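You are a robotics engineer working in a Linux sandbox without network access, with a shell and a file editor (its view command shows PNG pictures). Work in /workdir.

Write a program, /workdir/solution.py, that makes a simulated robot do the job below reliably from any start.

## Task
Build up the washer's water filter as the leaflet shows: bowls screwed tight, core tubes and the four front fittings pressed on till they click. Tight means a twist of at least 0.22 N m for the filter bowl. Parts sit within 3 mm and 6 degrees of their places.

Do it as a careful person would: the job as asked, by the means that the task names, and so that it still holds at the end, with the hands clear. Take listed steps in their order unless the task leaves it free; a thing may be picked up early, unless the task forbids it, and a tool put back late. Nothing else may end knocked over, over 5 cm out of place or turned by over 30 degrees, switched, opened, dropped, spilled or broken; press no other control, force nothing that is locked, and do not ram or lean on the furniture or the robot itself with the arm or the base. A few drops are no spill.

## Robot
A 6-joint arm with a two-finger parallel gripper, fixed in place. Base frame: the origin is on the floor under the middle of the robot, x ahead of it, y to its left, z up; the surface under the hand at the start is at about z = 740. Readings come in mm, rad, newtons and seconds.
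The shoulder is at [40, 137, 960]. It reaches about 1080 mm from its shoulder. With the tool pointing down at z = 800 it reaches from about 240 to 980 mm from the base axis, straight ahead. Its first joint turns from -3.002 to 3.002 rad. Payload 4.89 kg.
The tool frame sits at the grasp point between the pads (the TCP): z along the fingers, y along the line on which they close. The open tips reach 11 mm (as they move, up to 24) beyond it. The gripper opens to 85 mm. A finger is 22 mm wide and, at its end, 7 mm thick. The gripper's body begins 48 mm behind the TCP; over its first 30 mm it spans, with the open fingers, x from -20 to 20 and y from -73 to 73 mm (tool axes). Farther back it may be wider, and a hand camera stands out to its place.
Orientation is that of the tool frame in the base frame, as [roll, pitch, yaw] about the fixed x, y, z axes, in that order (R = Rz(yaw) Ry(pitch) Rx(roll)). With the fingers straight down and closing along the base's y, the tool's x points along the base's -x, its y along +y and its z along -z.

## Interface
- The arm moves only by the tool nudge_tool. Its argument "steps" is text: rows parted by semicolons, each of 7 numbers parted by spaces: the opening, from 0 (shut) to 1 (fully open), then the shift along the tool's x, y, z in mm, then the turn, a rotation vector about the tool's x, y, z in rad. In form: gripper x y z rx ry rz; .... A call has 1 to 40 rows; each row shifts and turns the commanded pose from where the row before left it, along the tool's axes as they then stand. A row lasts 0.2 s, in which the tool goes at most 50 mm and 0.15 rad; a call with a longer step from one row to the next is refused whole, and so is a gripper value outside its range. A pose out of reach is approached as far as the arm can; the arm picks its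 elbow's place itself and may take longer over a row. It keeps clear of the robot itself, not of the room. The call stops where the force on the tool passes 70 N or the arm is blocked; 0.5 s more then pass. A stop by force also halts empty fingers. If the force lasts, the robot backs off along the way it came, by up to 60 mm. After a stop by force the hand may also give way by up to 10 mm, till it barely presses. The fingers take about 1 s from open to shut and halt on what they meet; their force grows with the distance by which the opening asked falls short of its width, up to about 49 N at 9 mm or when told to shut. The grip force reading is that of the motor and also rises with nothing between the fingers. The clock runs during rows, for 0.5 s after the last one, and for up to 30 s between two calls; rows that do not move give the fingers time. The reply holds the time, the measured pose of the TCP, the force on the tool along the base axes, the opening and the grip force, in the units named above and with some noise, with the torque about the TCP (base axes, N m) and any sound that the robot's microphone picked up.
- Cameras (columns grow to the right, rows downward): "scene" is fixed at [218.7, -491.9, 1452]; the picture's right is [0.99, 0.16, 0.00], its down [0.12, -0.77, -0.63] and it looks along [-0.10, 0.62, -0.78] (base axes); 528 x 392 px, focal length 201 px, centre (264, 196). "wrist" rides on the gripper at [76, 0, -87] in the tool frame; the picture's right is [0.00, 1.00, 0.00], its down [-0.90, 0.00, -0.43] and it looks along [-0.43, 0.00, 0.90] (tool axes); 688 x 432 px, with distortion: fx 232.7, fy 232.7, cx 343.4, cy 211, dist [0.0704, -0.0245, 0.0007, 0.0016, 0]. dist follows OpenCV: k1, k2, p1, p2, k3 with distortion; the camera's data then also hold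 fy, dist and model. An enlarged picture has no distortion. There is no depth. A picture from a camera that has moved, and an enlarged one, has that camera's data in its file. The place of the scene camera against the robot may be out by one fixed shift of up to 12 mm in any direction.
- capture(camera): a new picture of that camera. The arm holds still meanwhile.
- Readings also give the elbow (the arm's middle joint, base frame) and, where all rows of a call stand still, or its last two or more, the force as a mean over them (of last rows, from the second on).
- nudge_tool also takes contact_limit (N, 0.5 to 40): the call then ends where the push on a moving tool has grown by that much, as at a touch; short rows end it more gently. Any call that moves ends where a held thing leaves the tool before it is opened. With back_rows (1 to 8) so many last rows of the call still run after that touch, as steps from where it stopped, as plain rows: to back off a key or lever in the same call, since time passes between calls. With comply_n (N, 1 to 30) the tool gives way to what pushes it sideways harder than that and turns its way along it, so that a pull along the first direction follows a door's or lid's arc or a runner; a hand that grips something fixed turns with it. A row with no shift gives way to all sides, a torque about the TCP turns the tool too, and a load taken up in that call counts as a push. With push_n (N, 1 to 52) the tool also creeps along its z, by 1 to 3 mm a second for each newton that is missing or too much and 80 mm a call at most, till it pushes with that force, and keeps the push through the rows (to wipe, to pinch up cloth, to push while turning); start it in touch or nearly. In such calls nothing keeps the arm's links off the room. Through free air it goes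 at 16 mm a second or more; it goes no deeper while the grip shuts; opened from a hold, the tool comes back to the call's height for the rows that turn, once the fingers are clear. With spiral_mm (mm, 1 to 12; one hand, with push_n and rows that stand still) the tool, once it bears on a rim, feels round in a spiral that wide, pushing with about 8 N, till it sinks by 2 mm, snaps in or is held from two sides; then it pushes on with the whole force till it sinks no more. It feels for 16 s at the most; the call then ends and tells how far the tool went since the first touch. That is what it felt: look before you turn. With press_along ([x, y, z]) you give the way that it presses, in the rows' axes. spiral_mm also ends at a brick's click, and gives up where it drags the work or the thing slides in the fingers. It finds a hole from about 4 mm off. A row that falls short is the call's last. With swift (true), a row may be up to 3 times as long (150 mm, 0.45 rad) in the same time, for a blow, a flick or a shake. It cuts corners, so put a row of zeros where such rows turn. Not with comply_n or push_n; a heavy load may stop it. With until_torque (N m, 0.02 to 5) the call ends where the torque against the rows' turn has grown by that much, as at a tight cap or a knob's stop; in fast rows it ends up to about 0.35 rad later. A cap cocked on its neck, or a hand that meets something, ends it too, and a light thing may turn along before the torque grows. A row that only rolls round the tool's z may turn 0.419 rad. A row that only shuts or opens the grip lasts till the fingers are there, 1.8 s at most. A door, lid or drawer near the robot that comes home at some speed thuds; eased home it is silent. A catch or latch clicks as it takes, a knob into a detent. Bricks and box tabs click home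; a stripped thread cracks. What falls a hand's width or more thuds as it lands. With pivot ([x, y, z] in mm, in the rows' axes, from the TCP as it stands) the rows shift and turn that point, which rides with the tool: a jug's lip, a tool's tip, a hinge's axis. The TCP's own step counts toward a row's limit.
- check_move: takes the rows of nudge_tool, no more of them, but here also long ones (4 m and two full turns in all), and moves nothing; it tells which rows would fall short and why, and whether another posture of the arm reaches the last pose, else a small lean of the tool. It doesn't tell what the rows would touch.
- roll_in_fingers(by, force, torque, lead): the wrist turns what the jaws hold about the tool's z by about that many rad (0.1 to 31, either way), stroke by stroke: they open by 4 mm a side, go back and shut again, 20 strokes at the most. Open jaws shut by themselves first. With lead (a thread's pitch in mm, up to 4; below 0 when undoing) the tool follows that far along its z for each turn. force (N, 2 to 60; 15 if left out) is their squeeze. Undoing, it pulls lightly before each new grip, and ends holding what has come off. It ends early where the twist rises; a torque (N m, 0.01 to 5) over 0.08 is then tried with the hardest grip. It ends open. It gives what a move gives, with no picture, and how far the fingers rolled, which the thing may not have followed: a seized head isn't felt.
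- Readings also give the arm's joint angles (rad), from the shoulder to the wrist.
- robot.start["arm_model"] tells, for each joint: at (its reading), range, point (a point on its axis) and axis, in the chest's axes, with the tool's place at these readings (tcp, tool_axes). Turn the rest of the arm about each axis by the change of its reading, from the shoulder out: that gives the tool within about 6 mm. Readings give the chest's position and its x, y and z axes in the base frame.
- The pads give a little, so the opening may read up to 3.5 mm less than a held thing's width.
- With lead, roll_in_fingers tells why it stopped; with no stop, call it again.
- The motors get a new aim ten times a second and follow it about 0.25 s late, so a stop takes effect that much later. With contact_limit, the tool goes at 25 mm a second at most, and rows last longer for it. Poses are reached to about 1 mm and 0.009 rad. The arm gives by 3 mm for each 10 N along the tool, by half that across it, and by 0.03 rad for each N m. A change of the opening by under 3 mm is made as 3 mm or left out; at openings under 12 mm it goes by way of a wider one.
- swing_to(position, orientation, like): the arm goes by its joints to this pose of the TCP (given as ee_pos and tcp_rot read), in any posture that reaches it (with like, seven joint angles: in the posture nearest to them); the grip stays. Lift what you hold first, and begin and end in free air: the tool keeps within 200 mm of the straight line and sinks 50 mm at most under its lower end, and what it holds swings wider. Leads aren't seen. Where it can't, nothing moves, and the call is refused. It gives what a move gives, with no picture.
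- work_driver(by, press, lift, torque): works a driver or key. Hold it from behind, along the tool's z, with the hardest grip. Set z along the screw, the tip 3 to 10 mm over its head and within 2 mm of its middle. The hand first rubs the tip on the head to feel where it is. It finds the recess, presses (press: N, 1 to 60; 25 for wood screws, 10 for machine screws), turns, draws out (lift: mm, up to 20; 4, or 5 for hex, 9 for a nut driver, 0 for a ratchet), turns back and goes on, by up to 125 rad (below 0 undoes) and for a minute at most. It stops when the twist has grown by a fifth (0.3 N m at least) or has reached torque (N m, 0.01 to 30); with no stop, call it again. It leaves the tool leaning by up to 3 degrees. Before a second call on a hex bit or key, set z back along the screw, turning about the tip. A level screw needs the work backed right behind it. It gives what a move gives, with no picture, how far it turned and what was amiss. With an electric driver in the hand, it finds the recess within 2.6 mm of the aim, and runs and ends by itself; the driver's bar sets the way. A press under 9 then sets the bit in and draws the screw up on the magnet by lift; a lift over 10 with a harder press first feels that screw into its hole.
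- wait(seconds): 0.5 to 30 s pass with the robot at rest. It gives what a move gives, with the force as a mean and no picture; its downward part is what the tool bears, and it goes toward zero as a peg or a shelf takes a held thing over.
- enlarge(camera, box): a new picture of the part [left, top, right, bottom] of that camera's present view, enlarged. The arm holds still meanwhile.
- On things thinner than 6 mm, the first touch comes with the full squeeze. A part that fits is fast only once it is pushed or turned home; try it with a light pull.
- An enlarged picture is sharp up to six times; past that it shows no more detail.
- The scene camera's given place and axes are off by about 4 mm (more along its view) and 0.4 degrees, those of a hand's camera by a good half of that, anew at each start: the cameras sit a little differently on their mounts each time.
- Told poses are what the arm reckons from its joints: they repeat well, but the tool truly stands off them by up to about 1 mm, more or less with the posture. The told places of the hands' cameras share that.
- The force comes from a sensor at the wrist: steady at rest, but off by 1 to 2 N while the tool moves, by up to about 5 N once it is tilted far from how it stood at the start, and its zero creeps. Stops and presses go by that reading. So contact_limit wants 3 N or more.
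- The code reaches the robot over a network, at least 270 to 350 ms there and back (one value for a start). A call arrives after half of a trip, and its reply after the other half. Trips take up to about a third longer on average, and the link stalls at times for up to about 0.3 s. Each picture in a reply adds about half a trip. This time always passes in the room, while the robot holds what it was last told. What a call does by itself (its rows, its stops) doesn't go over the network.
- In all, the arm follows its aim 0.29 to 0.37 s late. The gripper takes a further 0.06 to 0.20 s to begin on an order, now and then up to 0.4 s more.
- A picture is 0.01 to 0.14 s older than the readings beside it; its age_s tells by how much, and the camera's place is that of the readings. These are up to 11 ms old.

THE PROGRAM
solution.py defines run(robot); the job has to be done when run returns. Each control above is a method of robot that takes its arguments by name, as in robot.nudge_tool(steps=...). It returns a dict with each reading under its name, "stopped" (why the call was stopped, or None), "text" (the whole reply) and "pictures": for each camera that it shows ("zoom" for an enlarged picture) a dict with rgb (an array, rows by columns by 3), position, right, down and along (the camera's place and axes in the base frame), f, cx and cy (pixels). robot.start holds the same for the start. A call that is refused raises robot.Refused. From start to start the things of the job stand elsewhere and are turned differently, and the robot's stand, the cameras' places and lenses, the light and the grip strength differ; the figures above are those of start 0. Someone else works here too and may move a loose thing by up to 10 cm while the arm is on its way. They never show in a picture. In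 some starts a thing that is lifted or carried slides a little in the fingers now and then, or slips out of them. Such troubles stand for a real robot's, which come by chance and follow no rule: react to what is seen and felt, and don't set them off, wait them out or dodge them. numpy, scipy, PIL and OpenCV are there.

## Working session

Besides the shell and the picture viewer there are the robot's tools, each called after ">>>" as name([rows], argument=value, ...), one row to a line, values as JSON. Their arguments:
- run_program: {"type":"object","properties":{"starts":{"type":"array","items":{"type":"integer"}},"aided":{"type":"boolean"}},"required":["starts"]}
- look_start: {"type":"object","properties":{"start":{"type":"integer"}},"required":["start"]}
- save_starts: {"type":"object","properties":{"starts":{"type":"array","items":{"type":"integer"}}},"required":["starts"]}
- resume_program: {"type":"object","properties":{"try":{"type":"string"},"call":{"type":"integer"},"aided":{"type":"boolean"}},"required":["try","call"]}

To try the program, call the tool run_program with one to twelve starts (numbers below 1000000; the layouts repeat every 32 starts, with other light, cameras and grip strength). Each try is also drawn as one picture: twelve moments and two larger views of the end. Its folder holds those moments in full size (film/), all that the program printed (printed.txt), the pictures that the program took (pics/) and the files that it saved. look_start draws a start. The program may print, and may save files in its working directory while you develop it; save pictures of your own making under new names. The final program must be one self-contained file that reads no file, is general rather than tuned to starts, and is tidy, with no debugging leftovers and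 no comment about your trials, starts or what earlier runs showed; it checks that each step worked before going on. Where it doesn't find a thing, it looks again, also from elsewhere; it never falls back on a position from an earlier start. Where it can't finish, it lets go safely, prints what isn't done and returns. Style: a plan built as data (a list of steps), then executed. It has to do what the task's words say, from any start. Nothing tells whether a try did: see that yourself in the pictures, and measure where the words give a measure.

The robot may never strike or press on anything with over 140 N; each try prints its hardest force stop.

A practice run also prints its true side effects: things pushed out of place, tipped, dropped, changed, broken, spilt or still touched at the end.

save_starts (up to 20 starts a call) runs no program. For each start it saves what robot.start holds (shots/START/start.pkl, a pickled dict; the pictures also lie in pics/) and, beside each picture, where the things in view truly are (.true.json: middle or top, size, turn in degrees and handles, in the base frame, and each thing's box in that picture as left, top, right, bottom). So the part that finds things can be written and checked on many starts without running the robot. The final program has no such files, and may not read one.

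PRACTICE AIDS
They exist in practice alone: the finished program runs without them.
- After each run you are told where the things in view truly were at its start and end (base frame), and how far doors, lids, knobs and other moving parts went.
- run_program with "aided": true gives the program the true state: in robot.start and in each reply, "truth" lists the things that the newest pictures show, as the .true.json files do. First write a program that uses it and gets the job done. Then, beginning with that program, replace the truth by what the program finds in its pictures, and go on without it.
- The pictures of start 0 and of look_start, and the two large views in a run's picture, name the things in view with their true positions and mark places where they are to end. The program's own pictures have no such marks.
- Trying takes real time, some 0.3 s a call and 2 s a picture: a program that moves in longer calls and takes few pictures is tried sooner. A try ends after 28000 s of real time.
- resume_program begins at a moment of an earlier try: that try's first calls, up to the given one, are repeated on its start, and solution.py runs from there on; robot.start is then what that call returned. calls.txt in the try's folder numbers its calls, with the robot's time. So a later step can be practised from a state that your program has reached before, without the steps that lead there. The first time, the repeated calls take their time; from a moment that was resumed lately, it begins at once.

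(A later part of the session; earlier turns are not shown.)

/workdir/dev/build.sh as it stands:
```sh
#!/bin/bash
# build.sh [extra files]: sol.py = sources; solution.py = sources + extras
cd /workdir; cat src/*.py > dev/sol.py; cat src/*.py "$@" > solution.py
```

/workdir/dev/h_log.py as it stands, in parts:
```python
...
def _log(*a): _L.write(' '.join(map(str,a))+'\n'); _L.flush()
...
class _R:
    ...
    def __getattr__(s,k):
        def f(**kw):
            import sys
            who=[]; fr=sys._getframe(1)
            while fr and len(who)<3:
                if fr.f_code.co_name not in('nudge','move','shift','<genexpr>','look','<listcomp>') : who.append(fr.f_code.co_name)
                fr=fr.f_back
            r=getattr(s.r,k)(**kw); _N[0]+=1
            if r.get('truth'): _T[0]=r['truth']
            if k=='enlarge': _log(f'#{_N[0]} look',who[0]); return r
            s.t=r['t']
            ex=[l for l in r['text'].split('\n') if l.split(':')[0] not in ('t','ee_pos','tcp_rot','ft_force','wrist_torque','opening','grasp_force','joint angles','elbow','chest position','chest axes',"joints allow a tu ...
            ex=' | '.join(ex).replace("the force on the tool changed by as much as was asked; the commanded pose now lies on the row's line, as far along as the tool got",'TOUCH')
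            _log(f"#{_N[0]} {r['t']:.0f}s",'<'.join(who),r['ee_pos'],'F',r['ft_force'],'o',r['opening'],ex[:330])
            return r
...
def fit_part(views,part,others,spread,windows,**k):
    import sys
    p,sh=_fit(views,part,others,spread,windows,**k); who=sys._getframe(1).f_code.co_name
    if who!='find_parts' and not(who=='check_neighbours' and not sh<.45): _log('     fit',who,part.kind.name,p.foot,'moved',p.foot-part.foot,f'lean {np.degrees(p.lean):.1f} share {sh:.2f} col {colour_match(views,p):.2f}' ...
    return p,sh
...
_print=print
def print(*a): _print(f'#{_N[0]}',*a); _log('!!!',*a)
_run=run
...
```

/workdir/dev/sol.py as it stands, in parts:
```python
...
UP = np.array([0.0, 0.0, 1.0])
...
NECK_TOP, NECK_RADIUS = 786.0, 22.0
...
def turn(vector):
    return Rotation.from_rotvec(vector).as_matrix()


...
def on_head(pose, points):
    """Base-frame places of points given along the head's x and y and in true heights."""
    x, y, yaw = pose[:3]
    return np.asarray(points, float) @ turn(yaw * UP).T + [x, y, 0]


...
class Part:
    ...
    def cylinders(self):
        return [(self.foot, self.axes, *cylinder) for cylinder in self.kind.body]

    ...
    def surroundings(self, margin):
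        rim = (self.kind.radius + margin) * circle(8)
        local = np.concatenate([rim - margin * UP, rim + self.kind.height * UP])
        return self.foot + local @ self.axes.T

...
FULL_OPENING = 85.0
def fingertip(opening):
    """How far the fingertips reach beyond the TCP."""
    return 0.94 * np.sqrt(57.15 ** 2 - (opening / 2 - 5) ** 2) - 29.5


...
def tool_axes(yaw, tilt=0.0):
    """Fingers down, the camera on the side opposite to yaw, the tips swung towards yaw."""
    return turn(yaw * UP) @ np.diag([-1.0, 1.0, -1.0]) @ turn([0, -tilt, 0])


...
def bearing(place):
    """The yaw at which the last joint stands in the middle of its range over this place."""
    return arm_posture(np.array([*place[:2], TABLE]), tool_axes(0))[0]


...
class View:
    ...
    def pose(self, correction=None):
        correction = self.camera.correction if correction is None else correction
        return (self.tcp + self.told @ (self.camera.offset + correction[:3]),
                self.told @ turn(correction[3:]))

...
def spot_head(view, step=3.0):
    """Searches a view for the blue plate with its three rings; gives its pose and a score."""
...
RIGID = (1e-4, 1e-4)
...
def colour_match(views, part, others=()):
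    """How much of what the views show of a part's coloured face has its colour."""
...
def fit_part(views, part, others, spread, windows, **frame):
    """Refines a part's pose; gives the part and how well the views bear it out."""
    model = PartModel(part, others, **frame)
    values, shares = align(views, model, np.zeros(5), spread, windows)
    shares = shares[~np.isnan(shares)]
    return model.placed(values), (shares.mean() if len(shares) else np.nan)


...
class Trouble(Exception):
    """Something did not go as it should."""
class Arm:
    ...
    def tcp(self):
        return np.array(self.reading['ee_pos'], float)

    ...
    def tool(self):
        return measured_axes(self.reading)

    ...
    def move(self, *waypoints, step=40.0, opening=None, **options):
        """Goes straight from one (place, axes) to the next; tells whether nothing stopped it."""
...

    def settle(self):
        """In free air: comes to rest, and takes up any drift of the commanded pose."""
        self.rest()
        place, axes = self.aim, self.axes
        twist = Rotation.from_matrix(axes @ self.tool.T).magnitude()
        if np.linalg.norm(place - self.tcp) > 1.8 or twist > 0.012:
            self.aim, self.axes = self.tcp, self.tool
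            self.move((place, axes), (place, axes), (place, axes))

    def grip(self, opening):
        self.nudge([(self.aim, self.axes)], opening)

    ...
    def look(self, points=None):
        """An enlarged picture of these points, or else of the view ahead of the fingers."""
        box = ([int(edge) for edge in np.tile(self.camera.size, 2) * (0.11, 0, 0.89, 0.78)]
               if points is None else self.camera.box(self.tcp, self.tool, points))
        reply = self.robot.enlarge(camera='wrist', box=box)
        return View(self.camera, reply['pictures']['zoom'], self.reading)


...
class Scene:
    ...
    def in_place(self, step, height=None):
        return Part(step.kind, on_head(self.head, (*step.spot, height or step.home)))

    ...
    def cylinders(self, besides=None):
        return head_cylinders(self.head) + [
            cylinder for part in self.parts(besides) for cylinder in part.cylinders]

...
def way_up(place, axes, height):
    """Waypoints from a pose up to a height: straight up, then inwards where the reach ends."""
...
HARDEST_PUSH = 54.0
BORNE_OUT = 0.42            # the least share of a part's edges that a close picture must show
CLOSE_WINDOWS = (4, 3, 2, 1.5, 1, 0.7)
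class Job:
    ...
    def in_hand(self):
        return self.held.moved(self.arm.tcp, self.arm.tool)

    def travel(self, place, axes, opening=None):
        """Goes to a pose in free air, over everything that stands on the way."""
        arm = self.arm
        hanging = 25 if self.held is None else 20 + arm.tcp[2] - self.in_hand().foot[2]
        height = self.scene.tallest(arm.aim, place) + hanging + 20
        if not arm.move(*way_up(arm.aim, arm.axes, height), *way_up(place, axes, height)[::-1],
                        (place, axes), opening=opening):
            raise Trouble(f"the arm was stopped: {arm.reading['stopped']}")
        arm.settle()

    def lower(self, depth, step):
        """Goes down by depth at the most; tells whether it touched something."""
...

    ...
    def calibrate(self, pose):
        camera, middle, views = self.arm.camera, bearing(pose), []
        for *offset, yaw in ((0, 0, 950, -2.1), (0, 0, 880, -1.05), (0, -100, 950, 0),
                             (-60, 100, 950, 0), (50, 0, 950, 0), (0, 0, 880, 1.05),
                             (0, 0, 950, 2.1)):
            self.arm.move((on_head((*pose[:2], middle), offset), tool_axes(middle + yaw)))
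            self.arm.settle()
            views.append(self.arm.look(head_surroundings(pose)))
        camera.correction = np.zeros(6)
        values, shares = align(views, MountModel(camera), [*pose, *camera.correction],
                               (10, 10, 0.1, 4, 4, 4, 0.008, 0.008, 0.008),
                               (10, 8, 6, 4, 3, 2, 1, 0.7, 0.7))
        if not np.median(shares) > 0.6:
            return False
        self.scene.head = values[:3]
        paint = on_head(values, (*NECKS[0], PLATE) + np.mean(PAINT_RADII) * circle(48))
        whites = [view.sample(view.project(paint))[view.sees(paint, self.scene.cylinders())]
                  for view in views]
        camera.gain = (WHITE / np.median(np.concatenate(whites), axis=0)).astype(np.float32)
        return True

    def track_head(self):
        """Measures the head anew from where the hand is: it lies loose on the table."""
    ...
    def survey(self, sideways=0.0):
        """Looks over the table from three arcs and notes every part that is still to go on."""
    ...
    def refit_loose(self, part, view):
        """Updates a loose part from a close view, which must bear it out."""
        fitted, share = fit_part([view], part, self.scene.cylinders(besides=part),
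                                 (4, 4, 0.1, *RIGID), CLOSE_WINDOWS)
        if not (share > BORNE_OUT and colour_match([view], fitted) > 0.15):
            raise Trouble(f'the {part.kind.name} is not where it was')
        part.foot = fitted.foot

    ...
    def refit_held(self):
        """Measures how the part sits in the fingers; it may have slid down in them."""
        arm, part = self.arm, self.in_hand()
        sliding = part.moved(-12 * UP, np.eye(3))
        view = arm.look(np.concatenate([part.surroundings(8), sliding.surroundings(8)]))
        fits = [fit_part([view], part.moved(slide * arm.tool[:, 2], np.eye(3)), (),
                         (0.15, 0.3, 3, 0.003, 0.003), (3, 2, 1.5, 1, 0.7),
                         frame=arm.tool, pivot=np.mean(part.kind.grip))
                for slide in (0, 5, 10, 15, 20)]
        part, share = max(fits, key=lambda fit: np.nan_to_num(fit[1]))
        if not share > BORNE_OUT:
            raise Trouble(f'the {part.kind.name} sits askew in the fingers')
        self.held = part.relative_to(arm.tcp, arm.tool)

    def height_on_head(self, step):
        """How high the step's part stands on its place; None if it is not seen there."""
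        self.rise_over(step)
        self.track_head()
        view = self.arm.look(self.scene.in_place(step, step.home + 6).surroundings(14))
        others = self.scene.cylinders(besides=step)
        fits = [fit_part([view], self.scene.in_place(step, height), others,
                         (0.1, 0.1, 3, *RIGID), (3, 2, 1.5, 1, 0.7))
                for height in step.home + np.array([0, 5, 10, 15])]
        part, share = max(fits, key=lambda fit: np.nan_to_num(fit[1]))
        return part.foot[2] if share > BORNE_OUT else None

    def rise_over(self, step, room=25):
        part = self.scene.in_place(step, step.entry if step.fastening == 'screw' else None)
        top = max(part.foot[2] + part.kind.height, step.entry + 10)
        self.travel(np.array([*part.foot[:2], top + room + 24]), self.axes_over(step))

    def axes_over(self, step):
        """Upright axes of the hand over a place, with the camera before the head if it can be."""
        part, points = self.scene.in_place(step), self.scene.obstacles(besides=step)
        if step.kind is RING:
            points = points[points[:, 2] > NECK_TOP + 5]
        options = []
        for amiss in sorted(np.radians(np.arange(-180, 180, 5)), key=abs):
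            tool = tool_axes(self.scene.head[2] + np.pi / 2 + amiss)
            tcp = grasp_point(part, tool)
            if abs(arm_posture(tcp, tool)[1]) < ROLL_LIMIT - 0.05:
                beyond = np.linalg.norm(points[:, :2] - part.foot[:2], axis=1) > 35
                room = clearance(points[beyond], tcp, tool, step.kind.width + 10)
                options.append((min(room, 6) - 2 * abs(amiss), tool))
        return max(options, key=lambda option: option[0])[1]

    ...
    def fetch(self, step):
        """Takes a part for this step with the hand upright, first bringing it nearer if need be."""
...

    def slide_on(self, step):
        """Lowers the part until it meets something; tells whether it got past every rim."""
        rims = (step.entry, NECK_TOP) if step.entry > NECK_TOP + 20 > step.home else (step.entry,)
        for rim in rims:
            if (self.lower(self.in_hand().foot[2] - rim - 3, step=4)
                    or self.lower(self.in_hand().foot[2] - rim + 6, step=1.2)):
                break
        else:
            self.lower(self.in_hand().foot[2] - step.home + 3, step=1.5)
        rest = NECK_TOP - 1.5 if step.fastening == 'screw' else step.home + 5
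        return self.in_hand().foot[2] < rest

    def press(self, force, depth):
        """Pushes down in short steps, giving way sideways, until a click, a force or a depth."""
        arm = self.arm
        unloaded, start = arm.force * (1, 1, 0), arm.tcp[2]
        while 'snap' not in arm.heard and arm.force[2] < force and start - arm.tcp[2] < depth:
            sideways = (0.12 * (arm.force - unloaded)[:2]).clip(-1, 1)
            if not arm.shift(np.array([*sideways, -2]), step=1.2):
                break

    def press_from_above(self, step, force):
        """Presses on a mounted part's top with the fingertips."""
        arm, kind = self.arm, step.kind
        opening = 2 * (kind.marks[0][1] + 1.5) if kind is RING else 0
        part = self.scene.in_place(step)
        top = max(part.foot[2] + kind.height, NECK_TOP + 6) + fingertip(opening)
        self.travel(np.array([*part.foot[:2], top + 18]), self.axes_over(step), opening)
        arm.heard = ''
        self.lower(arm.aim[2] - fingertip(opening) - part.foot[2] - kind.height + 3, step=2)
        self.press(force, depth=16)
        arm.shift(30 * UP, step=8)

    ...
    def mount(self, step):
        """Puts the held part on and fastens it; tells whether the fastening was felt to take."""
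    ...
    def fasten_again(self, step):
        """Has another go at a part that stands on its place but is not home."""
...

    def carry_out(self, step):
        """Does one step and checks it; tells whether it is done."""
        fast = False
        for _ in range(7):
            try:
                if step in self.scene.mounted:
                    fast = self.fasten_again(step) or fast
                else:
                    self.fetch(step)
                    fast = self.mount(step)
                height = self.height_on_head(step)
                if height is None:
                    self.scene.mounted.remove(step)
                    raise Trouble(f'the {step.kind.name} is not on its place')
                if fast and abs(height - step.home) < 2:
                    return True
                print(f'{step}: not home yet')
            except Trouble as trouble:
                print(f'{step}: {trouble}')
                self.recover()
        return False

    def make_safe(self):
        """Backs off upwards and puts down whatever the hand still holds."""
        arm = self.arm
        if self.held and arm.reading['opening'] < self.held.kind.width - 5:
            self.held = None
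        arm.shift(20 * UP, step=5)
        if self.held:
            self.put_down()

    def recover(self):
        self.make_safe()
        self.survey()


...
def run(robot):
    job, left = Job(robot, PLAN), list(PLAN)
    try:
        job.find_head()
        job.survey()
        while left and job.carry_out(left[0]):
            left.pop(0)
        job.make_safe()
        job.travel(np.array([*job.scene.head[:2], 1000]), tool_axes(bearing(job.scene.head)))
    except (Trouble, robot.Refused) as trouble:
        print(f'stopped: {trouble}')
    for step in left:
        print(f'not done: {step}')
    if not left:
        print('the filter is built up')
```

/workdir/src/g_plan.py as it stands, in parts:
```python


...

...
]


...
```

```bash
cd /workdir; cat > dev/seg.sh <<'E'
#!/bin/bash
# seg.sh run from to : log lines between calls, without travel lines
awk -v a=$2 -v b=$3 '/^#/{n=substr($1,2)+0} n>=a&&n<=b' runs/$1/log.txt | grep -v -E "s travel|<travel|look survey|^#[0-9]+ look" | cut -c1-${4:-200}
E
chmod +x dev/seg.sh; dev/seg.sh 024_start4 70 110; echo; dev/seg.sh 024_start4 170 182; echo; dev/seg.sh 024_start0 490 548
```

```text
     found 19 of 19 [('carbon c', 566.0, 566.0, 745.0), ('seal rin', 531.0, 289.0, 753.0), ('seal rin', 410.0, 410.0, 752.0), ('shut-off', 923.0, 38.0, 745.0), ('cartridg', 634.0, 392.0, 745.0), ('car
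===== seal ring at -85 mm along the head call 76
     fit refit_loose seal ring [410.39 409.77 753.  ] moved [0.02 0.06 0.  ] lean 0.0 share 0.94 col 1.00 true-est [-0.39  0.23 -0.  ] tilt 0
#80 143s take<fetch<carry_out [393.9, 393.4, 872.5] F [-0.2, -0.2, -0.8] o 18.9 
#81 147s take<fetch<carry_out [394.0, 426.3, 791.1] F [0.3, 0.3, -0.3] o 18.9 
     fit refit_loose seal ring [410.66 410.08 753.01] moved [0.27 0.31 0.01] lean 0.0 share 0.92 col 1.00 true-est [-0.66 -0.08 -0.01] tilt 0
#83 149s take<fetch<carry_out [394.0, 426.2, 791.1] F [0.2, 0.1, -0.6] o 18.9 
#84 151s lower<take<fetch [393.9, 427.3, 777.1] F [0.0, 0.1, -0.4] o 18.9 
     fit refit_loose seal ring [410.24 410.24 753.02] moved [-0.43  0.16  0.  ] lean 0.0 share 0.88 col 1.00 true-est [-0.24 -0.24 -0.02] tilt 0
#86 153s grip<take<fetch [393.9, 427.3, 777.1] F [-0.1, 0.0, -0.1] o 8.5 
#87 155s take<fetch<carry_out [393.7, 427.0, 802.1] F [-0.1, 0.3, -1.1] o 8.5 
     fit refit_held seal ring [631.76 117.96 819.19] moved [-0.24 -0.17  1.02] lean 0.2 share 0.79 col 1.00 true-est [-0.76  1.04 -1.19] tilt 0
     fit refit_held seal ring [631.81 118.03 818.73] moved [-0.16 -0.09  5.56] lean 0.2 share 0.77 col 1.00 true-est [-0.81  0.97 -0.73] tilt 0
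     fit refit_held seal ring [631.95 118.12 807.77] moved [-0.01  0.   -0.4 ] lean 0.2 share 0.43 col 0.50 true-est [-0.95  0.88 10.23] tilt 0
     fit refit_held seal ring [631.92 118.1  803.86] moved [-0.01 -0.01  0.7 ] lean 0.2 share 0.40 col 0.28 true-est [-0.92  0.9  14.14] tilt 0
     fit refit_held seal ring [631.9  118.07 795.67] moved [-0.02 -0.03 -2.49] lean 0.2 share 0.37 col 0.16 
     head [711.51 160.72] 45.68 [] [0.9]
#92 165s line_up<bring<mount [616.3, 103.3, 813.7] F [-0.2, 0.0, 0.2] o 8.5 
#93 166s line_up<bring<mount [615.1, 103.3, 812.9] F [-0.1, 0.0, 0.1] o 8.5 
#94 168s lower<bring<mount [615.5, 103.5, 810.4] F [0.0, -0.1, 0.5] o 8.5 stopped in row 6: TOUCH
#95 170s grip<let_go<mount [615.5, 103.5, 810.3] F [0.0, 0.1, 0.2] o 17.2 
#96 171s mount<carry_out<carry_out [614.9, 103.6, 822.7] F [-0.8, 0.1, -0.8] o 17.2 
#99 178s lower<press_from_above<mount [633.1, 118.8, 809.8] F [-0.3, -0.1, -0.1] o 47.1 stopped in row 13: TOUCH
#100 179s press<press_from_above<mount [633.0, 118.9, 807.6] F [-0.3, 0.0, -0.1] o 47.1 
#101 180s press<press_from_above<mount [633.0, 119.1, 805.4] F [-0.2, -0.1, -0.5] o 47.1 
#102 182s press<press_from_above<mount [633.1, 119.1, 803.4] F [-0.2, -0.5, -0.1] o 47.1 
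#103 183s press<press_from_above<mount [632.4, 119.1, 801.3] F [0.0, 0.2, 0.0] o 47.1 
#104 185s press<press_from_above<mount [632.3, 119.1, 799.3] F [0.2, -0.2, 0.0] o 47.1 
#105 186s press<press_from_above<mount [632.4, 119.1, 797.2] F [0.3, 0.2, -0.1] o 47.1 
#106 187s press<press_from_above<mount [632.0, 119.1, 795.9] F [0.0, 0.2, 0.4] o 47.1 
#107 189s press<press_from_above<mount [632.1, 119.2, 795.7] F [-0.8, 0.4, 4.6] o 47.1 
#108 190s press<press_from_above<mount [632.2, 119.6, 795.5] F [-2.2, 1.2, 9.4] o 47.1 
#109 192s press_from_above<mount<carry_out [632.4, 119.6, 821.8] F [-0.4, -0.4, -1.1] o 47.1 

     head [711.65 160.56] 45.71 [] [0.82]
     fit height_on_head seal ring [751.   240.99 771.61] moved [0.03 0.03 1.61] lean 0.0 share 0.76 col 0.62 true-est [-1.    1.01 -1.61] tilt 0
     fit height_on_head seal ring [751.01 240.98 771.99] moved [ 0.04  0.03 -3.01] lean 0.0 share 0.74 col 0.62 true-est [-1.01  1.02 -1.99] tilt 0
     fit height_on_head seal ring [750.97 240.94 777.43] moved [ 0.01 -0.01 -2.57] lean 0.0 share 0.47 col 0.67 true-est [-0.97  1.06 -7.43] tilt 0
     fit height_on_head seal ring [750.97 240.96 786.61] moved [0.   0.   1.61] lean 0.0 share 0.40 col 0.35 
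     done True true-est [-0.97  1.05  0.  ] tilt 0
===== core tube at -85 mm along the head call 173
     fit refit_loose core tube [463.32 462.82 745.  ] moved [-0.14  0.03  0.  ] lean 0.0 share 0.49 col 1.00 true-est [-0.32  0.18 -0.  ] tilt 0
#177 310s take<fetch<carry_out [463.3, 461.8, 858.5] F [-0.1, -0.3, 0.2] o 33.1 
     fit refit_loose core tube [463.39 463.16 745.  ] moved [0.07 0.34 0.  ] lean 0.0 share 0.83 col 0.98 true-est [-0.39 -0.16 -0.  ] tilt 0
#179 312s take<fetch<carry_out [463.4, 461.8, 858.6] F [-0.3, -0.4, -0.1] o 33.1 
#180 316s lower<take<fetch [463.5, 462.6, 811.9] F [-0.6, 0.5, 0.3] o 33.1 
     fit refit_loose core tube [463.25 462.89 745.  ] moved [-0.14 -0.27  0.  ] lean 0.0 share 0.89 col 0.00 true-est [-0.25  0.11 -0.  ] tilt 0
!!! core tube at -85 mm along the head: the core tube is not where it was
#182 319s make_safe<recover<carry_out [463.3, 462.6, 831.5] F [-0.4, 0.5, -0.7] o 33.1 

#490 852s line_up<bring<mount [680.7, 333.1, 878.1] F [0.6, -1.0, -0.7] o 32.4 
#491 853s lower<slide_on<bring [681.0, 333.1, 877.1] F [0.0, -1.2, -0.6] o 32.4 
#492 856s lower<slide_on<bring [680.8, 333.1, 868.4] F [0.0, -0.6, -0.7] o 32.4 
#493 858s lower<slide_on<bring [681.0, 333.2, 865.3] F [-0.1, -0.9, -0.1] o 32.4 stopped in row 5: TOUCH
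#494 859s press<mount<carry_out [681.0, 333.2, 865.2] F [-1.1, -1.1, 3.8] o 32.4 
#495 861s press<mount<carry_out [681.0, 333.2, 865.2] F [-2.0, -1.4, 7.9] o 32.4 
#496 862s press<mount<carry_out [680.9, 333.2, 865.2] F [-0.1, -0.7, 11.7] o 32.4 
#497 864s let_go<mount<carry_out [681.0, 333.2, 865.2] F [-0.6, -0.7, 2.2] o 32.4 
#498 865s grip<let_go<mount [680.8, 333.2, 864.1] F [0.0, -1.1, -0.6] o 41.3 
#499 867s mount<carry_out<carry_out [681.0, 333.1, 884.4] F [0.0, -0.6, -1.3] o 41.3 
     head [625.86 262.48] 33.78 [] [0.81]
     fit height_on_head cartridge cap [680.98 333.03 839.42] moved [ 0.04  0.02 -0.58] lean 0.0 share 0.76 col 1.00 true-est [ 0.02 -0.03  0.58] tilt 0
     fit height_on_head cartridge cap [680.98 333.02 839.55] moved [ 0.04  0.01 -5.45] lean 0.0 share 0.75 col 1.00 true-est [ 0.02 -0.02  0.45] tilt 0
     fit height_on_head cartridge cap [680.95 333.01 849.28] moved [ 0.01  0.   -0.72] lean 0.0 share 0.25 col 1.00 
     fit height_on_head cartridge cap [680.94 333.01 854.91] moved [ 0.    0.   -0.09] lean 0.0 share 0.27 col 0.58 
     done True true-est [ 0.06 -0.01  0.  ] tilt 0
===== filter bowl at -85 mm along the head call 503
     fit refit_loose filter bowl [915.57 194.65 744.99] moved [ 0.31  0.7  -0.01] lean 0.0 share 0.56 col 0.44 true-est [ 0.43 -0.65  0.01] tilt 0
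#507 878s take<fetch<carry_out [917.1, 194.7, 872.3] F [0.2, -0.8, -0.3] o 69.0 
     fit refit_loose filter bowl [915.8  194.8  744.98] moved [ 0.23  0.15 -0.02] lean 0.0 share 0.71 col 0.49 true-est [ 0.2  -0.8   0.02] tilt 0
#509 880s take<fetch<carry_out [917.1, 194.7, 872.5] F [0.2, -0.8, -0.3] o 69.0 
#510 884s lower<take<fetch [917.2, 194.9, 832.8] F [-0.2, -0.8, -1.0] o 69.0 
     fit refit_loose filter bowl [916.02 195.   744.94] moved [ 0.22  0.2  -0.03] lean 0.0 share 0.69 col 0.53 true-est [-0.02 -1.    0.06] tilt 0
#512 886s grip<take<fetch [917.2, 194.9, 833.3] F [0.0, -0.6, -0.7] o 49.9 
#513 888s take<fetch<carry_out [917.1, 194.7, 858.0] F [0.3, -0.5, -2.2] o 49.9 
     fit refit_held filter bowl [540.89 238.11 885.53] moved [-0.16  0.06  0.08] lean 0.1 share 0.61 col 0.46 true-est [ 0.11 -0.11 -0.53] tilt 1
     fit refit_held filter bowl [541.08 238.14 880.41] moved [ 0.03  0.08 -0.03] lean 0.1 share 0.46 col 0.54 true-est [-0.08 -0.14  4.59] tilt 1
     fit refit_held filter bowl [541.09 238.08 876.57] moved [0.01 0.01 1.12] lean 0.1 share 0.41 col 0.53 true-est [-0.09 -0.08  8.43] tilt 1
     fit refit_held filter bowl [541.11 238.   867.07] moved [ 0.02 -0.08 -3.37] lean 0.2 share 0.42 col 0.24 true-est [-0.11  0.   17.93] tilt 1
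     fit refit_held filter bowl [541.06 238.09 864.92] moved [-0.04  0.01 -0.52] lean 0.1 share 0.43 col 0.21 true-est [-0.06 -0.09 20.08] tilt 1
     head [625.83 261.34] 33.79 [] [0.89]
#518 897s line_up<bring<mount [540.5, 236.7, 946.6] F [0.0, -0.3, -1.2] o 49.9 
#519 898s line_up<bring<mount [539.4, 236.5, 946.3] F [0.3, -0.1, -0.9] o 49.9 
#520 900s lower<slide_on<bring [539.6, 236.4, 945.3] F [0.1, -0.6, -1.2] o 49.9 
#521 902s lower<slide_on<bring [539.5, 236.6, 935.9] F [0.3, 0.0, -0.9] o 49.9 
#522 906s lower<slide_on<bring [540.0, 236.6, 877.7] F [0.2, -0.5, -1.4] o 49.9 
#523 908s lower<slide_on<bring [539.7, 237.3, 872.5] F [0.7, 0.1, -3.6] o 49.9 stopped in row 7: TOUCH
#524 910s let_go<mount<carry_out [539.8, 237.3, 872.5] F [-3.7, 2.1, -3.4] o 49.9 
#525 912s grip<let_go<mount [539.8, 237.4, 872.5] F [-0.2, -0.6, -0.7] o 58.9 
#526 971s roll<screw<mount [539.3, 237.4, 864.9] F [0.1, -0.3, -0.4] o 73.7 fingers rolled: 17.104 | strokes: 6
#527 999s roll<screw<mount [539.4, 237.7, 864.5] F [-0.4, -0.9, -1.0] o 74.1 fingers rolled: 1.798 | strokes: 3 | stopped: the twist at the wrist rose to the torque asked for
#528 1001s mount<carry_out<carry_out [539.3, 237.6, 902.0] F [-0.1, 0.0, -0.9] o 74.1 
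     head [625.67 260.61] 33.82 [] [0.22]
     head [623.56 266.85] 38.12 [] [0.84]
     fit height_on_head filter bowl [539.4  236.44 775.22] moved [-0.01  0.03  1.22] lean 0.0 share 0.56 col 0.28 true-est [ 0.6   1.56 -1.22] tilt 0
     fit height_on_head filter bowl [539.42 236.42 776.33] moved [ 0.02  0.01 -2.67] lean 0.0 share 0.58 col 0.27 true-est [ 0.58  1.58 -2.33] tilt 0
     fit height_on_head filter bowl [539.41 236.41 779.05] moved [ 0.01 -0.   -4.95] lean 0.0 share 0.51 col 0.28 true-est [ 0.59  1.59 -5.05] tilt 0
     fit height_on_head filter bowl [539.36 236.42 791.21] moved [-0.04  0.01  2.21] lean 0.0 share 0.41 col 0.36 true-est [  0.64   1.58 -17.21] tilt 0
!!! filter bowl at -85 mm along the head: not home yet
     head [623.65 267.12] 38.13 [] [0.88]
     fit height_on_head filter bowl [539.49 236.68 775.48] moved [-0.01  0.03  1.48] lean 0.0 share 0.56 col 0.32 true-est [ 0.51  1.32 -1.48] tilt 0
     fit height_on_head filter bowl [539.51 236.66 776.5 ] moved [ 0.    0.01 -2.5 ] lean 0.0 share 0.55 col 0.31 true-est [ 0.49  1.34 -2.5 ] tilt 0
     fit height_on_head filter bowl [539.51 236.65 779.08] moved [ 0.   -0.01 -4.92] lean 0.0 share 0.50 col 0.31 true-est [ 0.49  1.35 -5.08] tilt 0
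     fit height_on_head filter bowl [539.48 236.66 790.23] moved [-0.02  0.01  1.23] lean 0.0 share 0.38 col 0.33 
#537 1014s grip<fasten_again<carry_out [539.2, 236.8, 999.8] F [0.1, -0.7, -1.0] o 60.8 
#538 1022s lower<fasten_again<carry_out [539.3, 236.6, 864.4] F [0.2, -0.1, 0.0] o 60.8 
#539 1036s roll<screw<fasten_again [540.0, 236.8, 864.1] F [0.3, -0.4, -0.8] o 74.9 fingers rolled: 0.0 | strokes: 2 | stopped: the twist at the wrist rose to the torque asked for
#540 1038s fasten_again<carry_out<carry_out [539.7, 236.9, 909.0] F [0.2, -0.6, -1.0] o 74.9 
     head [623.7  266.69] 38.14 [] [0.89]
     fit height_on_head filter bowl [539.54 236.26 775.57] moved [-0.01  0.03  1.57] lean 0.0 share 0.56 col 0.32 true-est [ 0.46  1.74 -1.57] tilt 0
     fit height_on_head filter bowl [539.55 236.23 776.5 ] moved [-0.   0.  -2.5] lean 0.0 share 0.55 col 0.31 true-est [ 0.45  1.77 -2.5 ] tilt 0
     fit height_on_head filter bowl [539.55 236.22 779.6 ] moved [-0.   -0.01 -4.4 ] lean 0.0 share 0.49 col 0.31 true-est [ 0.45  1.78 -5.6 ] tilt 0
     fit height_on_head filter bowl [539.52 236.23 789.83] moved [-0.03  0.    0.83] lean 0.0 share 0.37 col 0.33 
     done True true-est [0.45 1.77 0.  ] tilt 0
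===== filter bowl at +0 mm along the head call 544
     fit refit_loose filter bowl [976.09 134.37 745.  ] moved [ 0.8   0.33 -0.  ] lean 0.0 share 0.60 col 0.14 true-est [-0.09 -0.37  0.  ] tilt 0
!!! filter bowl at +0 mm along the head: the filter bowl is not where it was
#548 1050s make_safe<recover<carry_out [973.6, 136.7, 936.4] F [0.0, -0.2, -0.7] o 68.6 
```

```bash
cd /workdir && python - <<'E'
p='dev/h_log.py'; s=open(p).read()
s=s.replace("""    if who!='find_parts' and not(who=='check_neighbours' and not sh<.45): _log(""","""    if who in('refit_held','height_on_head'): who='~'+who
    if who!='find_parts' and not(who=='check_neighbours' and not sh<.4): _log(""")
open(p,'w').write(s)
E
cat > dev/seg.py <<'E'
import sys,re
run,a,b=sys.argv[1],int(sys.argv[2]),int(sys.argv[3]); pat=sys.argv[4] if len(sys.argv)>4 else ''
n=0; grp=[]; out=[]
def flush():
    if grp: out.append(max(grp,key=lambda l:float(re.search(r'share (\S+)',l)[1].replace('nan','0')))); grp.clear()
for l in open(f'/workdir/runs/{run}/log.txt'):
    l=l.rstrip()
    if l[:1]=='#': n=int(l[1:].split()[0])
    if not a<=n<=b: continue
    if re.search(r'fit ~?(refit_held|height_on)',l): grp.append(l); continue
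    flush()
    if re.search(r's travel|<travel|^#\d+ look',l) and 'stopped' not in l: continue
    out.append(l)
flush()
for l in out:
    if re.search(pat,l): print(re.sub(r'<\S+','',re.sub(r' +',' ',l))[:230])
E
python dev/seg.py 024_start0 170 400 'TOUCH|snap|=====|refit_held|height_on|neighb|!!!' | head -60; grep -c 'check_neighbours' runs/024_start0/log.txt
```

```text
 fit height_on_head seal ring [681.14 333.24 768.55] moved [ 0.02 0.01 -1.45] lean 0.0 share 0.69 col 0.62 true-est [-0.14 0.76 1.45] tilt 0
===== core tube at -85 mm along the head call 172
 fit refit_held core tube [540.19 238.83 813.8 ] moved [0.3 0.2 0.3] lean 0.0 share 0.87 col 0.00 true-est [-0.19 0.17 -0.8 ] tilt 0
#191 355s lower [539.9, 237.3, 837.7] F [-0.1, -0.7, 0.4] o 14.8 stopped in row 6: TOUCH
#196 362s press [540.3, 237.6, 836.6] F [-3.1, -0.9, 20.2] o 14.8 heard: snap
 fit height_on_head core tube [539.71 237.94 771.07] moved [0.04 0.03 1.07] lean 0.0 share 0.59 col 1.00 true-est [ 0.29 1.06 -1.07] tilt 0
===== core tube at +0 mm along the head call 203
 fit refit_held core tube [610.48 285.63 812.51] moved [ 0.28 0.17 -0.3 ] lean 0.1 share 0.91 col 0.00 true-est [-0.48 0.37 0.49] tilt 0
#221 403s lower [610.1, 285.6, 838.0] F [-0.2, -0.1, -0.2] o 14.8 stopped in row 6: TOUCH
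#226 410s press [610.4, 285.5, 836.9] F [-4.2, 1.3, 19.4] o 14.8 heard: snap
 fit height_on_head core tube [610.3 285.17 770.69] moved [0.04 0.03 0.69] lean 0.0 share 0.65 col 1.00 true-est [-0.3 0.83 -0.69] tilt 0
===== core tube at +85 mm along the head call 233
 fit refit_held core tube [681.24 332.45 813.15] moved [ 0.29 0.18 -0.35] lean 0.1 share 0.88 col 0.00 true-est [ 0.76 -0.45 0.85] tilt 0
#252 454s lower [681.4, 332.9, 838.5] F [0.0, -0.2, -0.4] o 14.8 stopped in row 6: TOUCH
#258 462s press [681.0, 332.8, 837.2] F [-3.6, -0.8, 21.2] o 14.8 heard: snap
 fit height_on_head core tube [681.17 332.76 770.62] moved [0.05 0.04 0.62] lean 0.0 share 0.76 col 1.00 true-est [-0.17 0.24 -0.62] tilt 0
===== sediment cartridge at -85 mm along the head call 265
 fit refit_held sediment cartridge [539.38 238.74 881.08] moved [ 0.02 -0.09 0.04] lean 0.1 share 0.72 col 0.38 true-est [ 0.62 0.26 -0.08] tilt 1
#284 507s lower [539.5, 237.8, 857.8] F [0.0, 0.2, -1.3] o 33.5 stopped in row 14: TOUCH
 fit refit_held sediment cartridge [539.67 237.91 860.69] moved [ 0.03 -0.09 0. ] lean 0.1 share 0.76 col 0.37 true-est [ 0.33 0.09 -0.69] tilt 0
#293 528s lower [540.1, 238.2, 832.2] F [0.0, -0.2, -0.3] o 33.5 stopped in row 9: TOUCH
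 fit height_on_head sediment cartridge [539.65 237.75 770.2 ] moved [ 0.03 -0. 0.2 ] lean 0.0 share 0.78 col 0.97 true-est [ 0.35 0.25 -0.2 ] tilt 0
===== carbon cartridge at +0 mm along the head call 302
 fit refit_held carbon cartridge [609.66 285.01 881.69] moved [ 0.05 -0.09 0.34] lean 0.1 share 0.73 col 1.00 true-est [ 0.34 -0.01 -0.69] tilt 1
#322 580s lower [611.0, 285.5, 832.5] F [0.0, 0.0, -0.4] o 33.5 stopped in row 9: TOUCH
 fit height_on_head carbon cartridge [610.46 285.35 770.25] moved [0.03 0.02 0.25] lean 0.0 share 0.50 col 1.00 true-est [ 0.54 0.65 -0.25] tilt 0
===== resin cartridge at +85 mm along the head call 331
 fit refit_held resin cartridge [681.08 332.48 880.42] moved [-0.03 -0.08 0.17] lean 0.1 share 0.72 col 0.38 true-est [-0.08 0.52 -0.42] tilt 1
#351 631s lower [681.4, 332.7, 833.2] F [0.0, -0.5, -0.5] o 33.5 stopped in row 9: TOUCH
 fit height_on_head resin cartridge [681.22 332.71 769.35] moved [ 0.04 0.02 -0.65] lean 0.0 share 0.71 col 1.00 true-est [-0.22 0.29 0.65] tilt 0
===== cartridge cap at -85 mm along the head call 361
!!! cartridge cap at -85 mm along the head: the cartridge cap is not where it was
0
```

```bash
cd /workdir && python - <<'E'
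p='src/d_arm.py'; s=open(p).read()
a=s.index("    def settle("); b=s.index("    def grip(")
s=s[:a]+'''    def go(self, *waypoints, opening=None):
        """Moves through free air and comes to rest, taking up any drift of the commanded pose."""
        place, axes = goal = waypoints[-1]
        if not self.move(*waypoints, goal, goal, opening=opening):
            raise Trouble(f"the arm was stopped: {self.reading['stopped']}")
        twist = Rotation.from_matrix(axes @ self.tool.T).magnitude()
        if np.linalg.norm(place - self.tcp) > 1.8 or twist > 0.012:
            self.aim, self.axes = self.tcp, self.tool
            self.move(goal, goal, goal)

'''+s[b:]
open(p,'w').write(s)

p='src/f_job.py'; s=open(p).read()
def rep(a,b,n=1):
    global s
    assert s.count(a)>=1,a
    s=s.replace(a,b)
rep('''        if not arm.move(*way_up(arm.aim, arm.axes, height), *way_up(place, axes, height)[::-1],
                        (place, axes), opening=opening):
            raise Trouble(f"the arm was stopped: {arm.reading['stopped']}")
        arm.settle()
''','''        if opening not in (None, arm.opening) and arm.aim[2] < height:
            arm.go(*way_up(arm.aim, arm.axes, height))
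        arm.go(*way_up(arm.aim, arm.axes, height), *way_up(place, axes, height)[::-1],
               (place, axes), opening=opening)
''')
rep('''            self.arm.move((on_head((*pose[:2], middle), offset), tool_axes(middle + yaw)))
            self.arm.settle()
''','''            self.arm.go((on_head((*pose[:2], middle), offset), tool_axes(middle + yaw)))
''')
rep("        if not (share > BORNE_OUT and colour_match([view], fitted) > 0.15):","        if not share > BORNE_OUT:")
rep("BORNE_OUT = 0.42 ","BORNE_OUT = 0.4  ")
a=s.index("    def height_on_head("); b=s.index("    def axes_over(")
s=s[:a]+'''    def height_on_head(self, step):
        """How high the step's part stands on its place; None if it is not seen there."""
        scene = self.scene
        top = max(step.home + step.kind.height, step.entry) + 10
        for offset in ((0, 0, 40), (40, 0, 70), (-40, 0, 70)):
            axes = self.axes_over(step)
            self.travel(scene.in_place(step, top).foot + offset @ turn(scene.head[2] * UP).T, axes)
            self.track_head()
            view = self.arm.look(scene.in_place(step, step.home + 6).surroundings(14))
            fits = [fit_part([view], scene.in_place(step, height), scene.cylinders(besides=step),
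                             (0.1, 0.1, 3, *RIGID), CLOSE_WINDOWS[1:])
                    for height in step.home + np.array([0, 8, 16])]
            part, share = max(fits, key=lambda fit: np.nan_to_num(fit[1]))
            if share > BORNE_OUT:
                return part.foot[2]
        return None

'''+s[b:]
a=s.index("    def slide_on("); b=s.index("    def press(")
s=s[:a]+'''    def slide_on(self, step):
        """Lowers the part, slowly at each rim, until it rests; tells whether it got past them."""
        last_rim = NECK_TOP if step.fastening == 'screw' else step.entry
        stages = [(step.entry - 4, 1.2), (step.home + 5, 4), (step.home - 3, 1.2)]
        if step.fastening == 'screw':
            stages[1] = (last_rim + 3, 4)
        enough = last_rim - 1.5 if step.fastening == 'screw' else step.home + 5
        for height, pace in stages:
            while self.lower((before := self.in_hand().foot[2]) - height, pace):
                reached = self.in_hand().foot[2]
                if reached < enough or before - reached < 1:
                    return reached < enough
        return True

'''+s[b:]
rep("        self.press(force, depth=16)\n","        self.press(force, arm.tcp[2] - home + 4)\n")
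rep("        self.lower(arm.aim[2] - fingertip(opening) - part.foot[2] - kind.height + 3, step=2)\n","""        home = part.foot[2] + kind.height + fingertip(opening)
        for _ in range(3):
            if arm.tcp[2] > home + 3:
                self.lower(arm.aim[2] - home + 3, step=2)
""")
rep("""        arm = self.arm
        unloaded, start = arm.force * (1, 1, 0), arm.tcp[2]""","""        arm = self.arm
        unloaded, start = arm.force, arm.tcp[2]""")
a=s.index("    def carry_out("); b=s.index("    def make_safe(")
s=s[:a]+'''    def carry_out(self, step):
        """Does one step and checks it; tells whether it is done."""
        fast = troubled = False
        for _ in range(7):
            try:
                if troubled:
                    self.recover()
                    troubled = False
                if step in self.scene.mounted:
                    fast = self.fasten_again(step) or fast
                else:
                    self.fetch(step)
                    fast = self.mount(step)
                height = self.height_on_head(step)
                if height is None:
                    self.scene.mounted.remove(step)
                    raise Trouble(f'the {step.kind.name} is not on its place')
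                if fast and height < step.home + 3:
                    return True
                print(f'{step}: not home yet')
            except Trouble as trouble:
                print(f'{step}: {trouble}')
                troubled = True
        return False

'''+s[b:]
rep('''        self.make_safe()
        self.survey()
''','''        """After trouble: frees the hand and finds the head and the loose parts anew."""
        self.make_safe()
        self.stand_off()
        try:
            self.track_head()
        except Trouble:
            self.scene.head = spot_head(self.arm.look())[0]
            self.track_head()
        self.survey()

    def stand_off(self):
        head = self.scene.head
        self.travel(np.array([*head[:2], 1000]), tool_axes(bearing(head)), FULL_OPENING)
''')
open(p,'w').write(s)
p='src/g_plan.py'; s=open(p).read()
rep("        job.travel(np.array([*job.scene.head[:2], 1000]), tool_axes(bearing(job.scene.head)))\n","        job.stand_off()\n")
rep("""    for step in left:
        print(f'not done: {step}')
    if not left:
        print('the filter is built up')
""","""    print('not done: ' + '; '.join(map(str, left)) if left else 'the filter is built up')
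""")
open(p,'w').write(s)
p='dev/h_log.py'; s=open(p).read()
rep("('nudge','move','shift',","('nudge','move','go','shift',")
rep("def print(*a): _print(f'#{_N[0]}',*a);","def print(*a): _print(f'#{_N[0]}',*[x if 'Trace' in x else x[:130] for x in a]);")
open(p,'w').write(s)
E
dev/build.sh dev/h_log.py; python -c "
import sys; sys.path.insert(0,'dev')
import sol"
```

```text
(no output)
```

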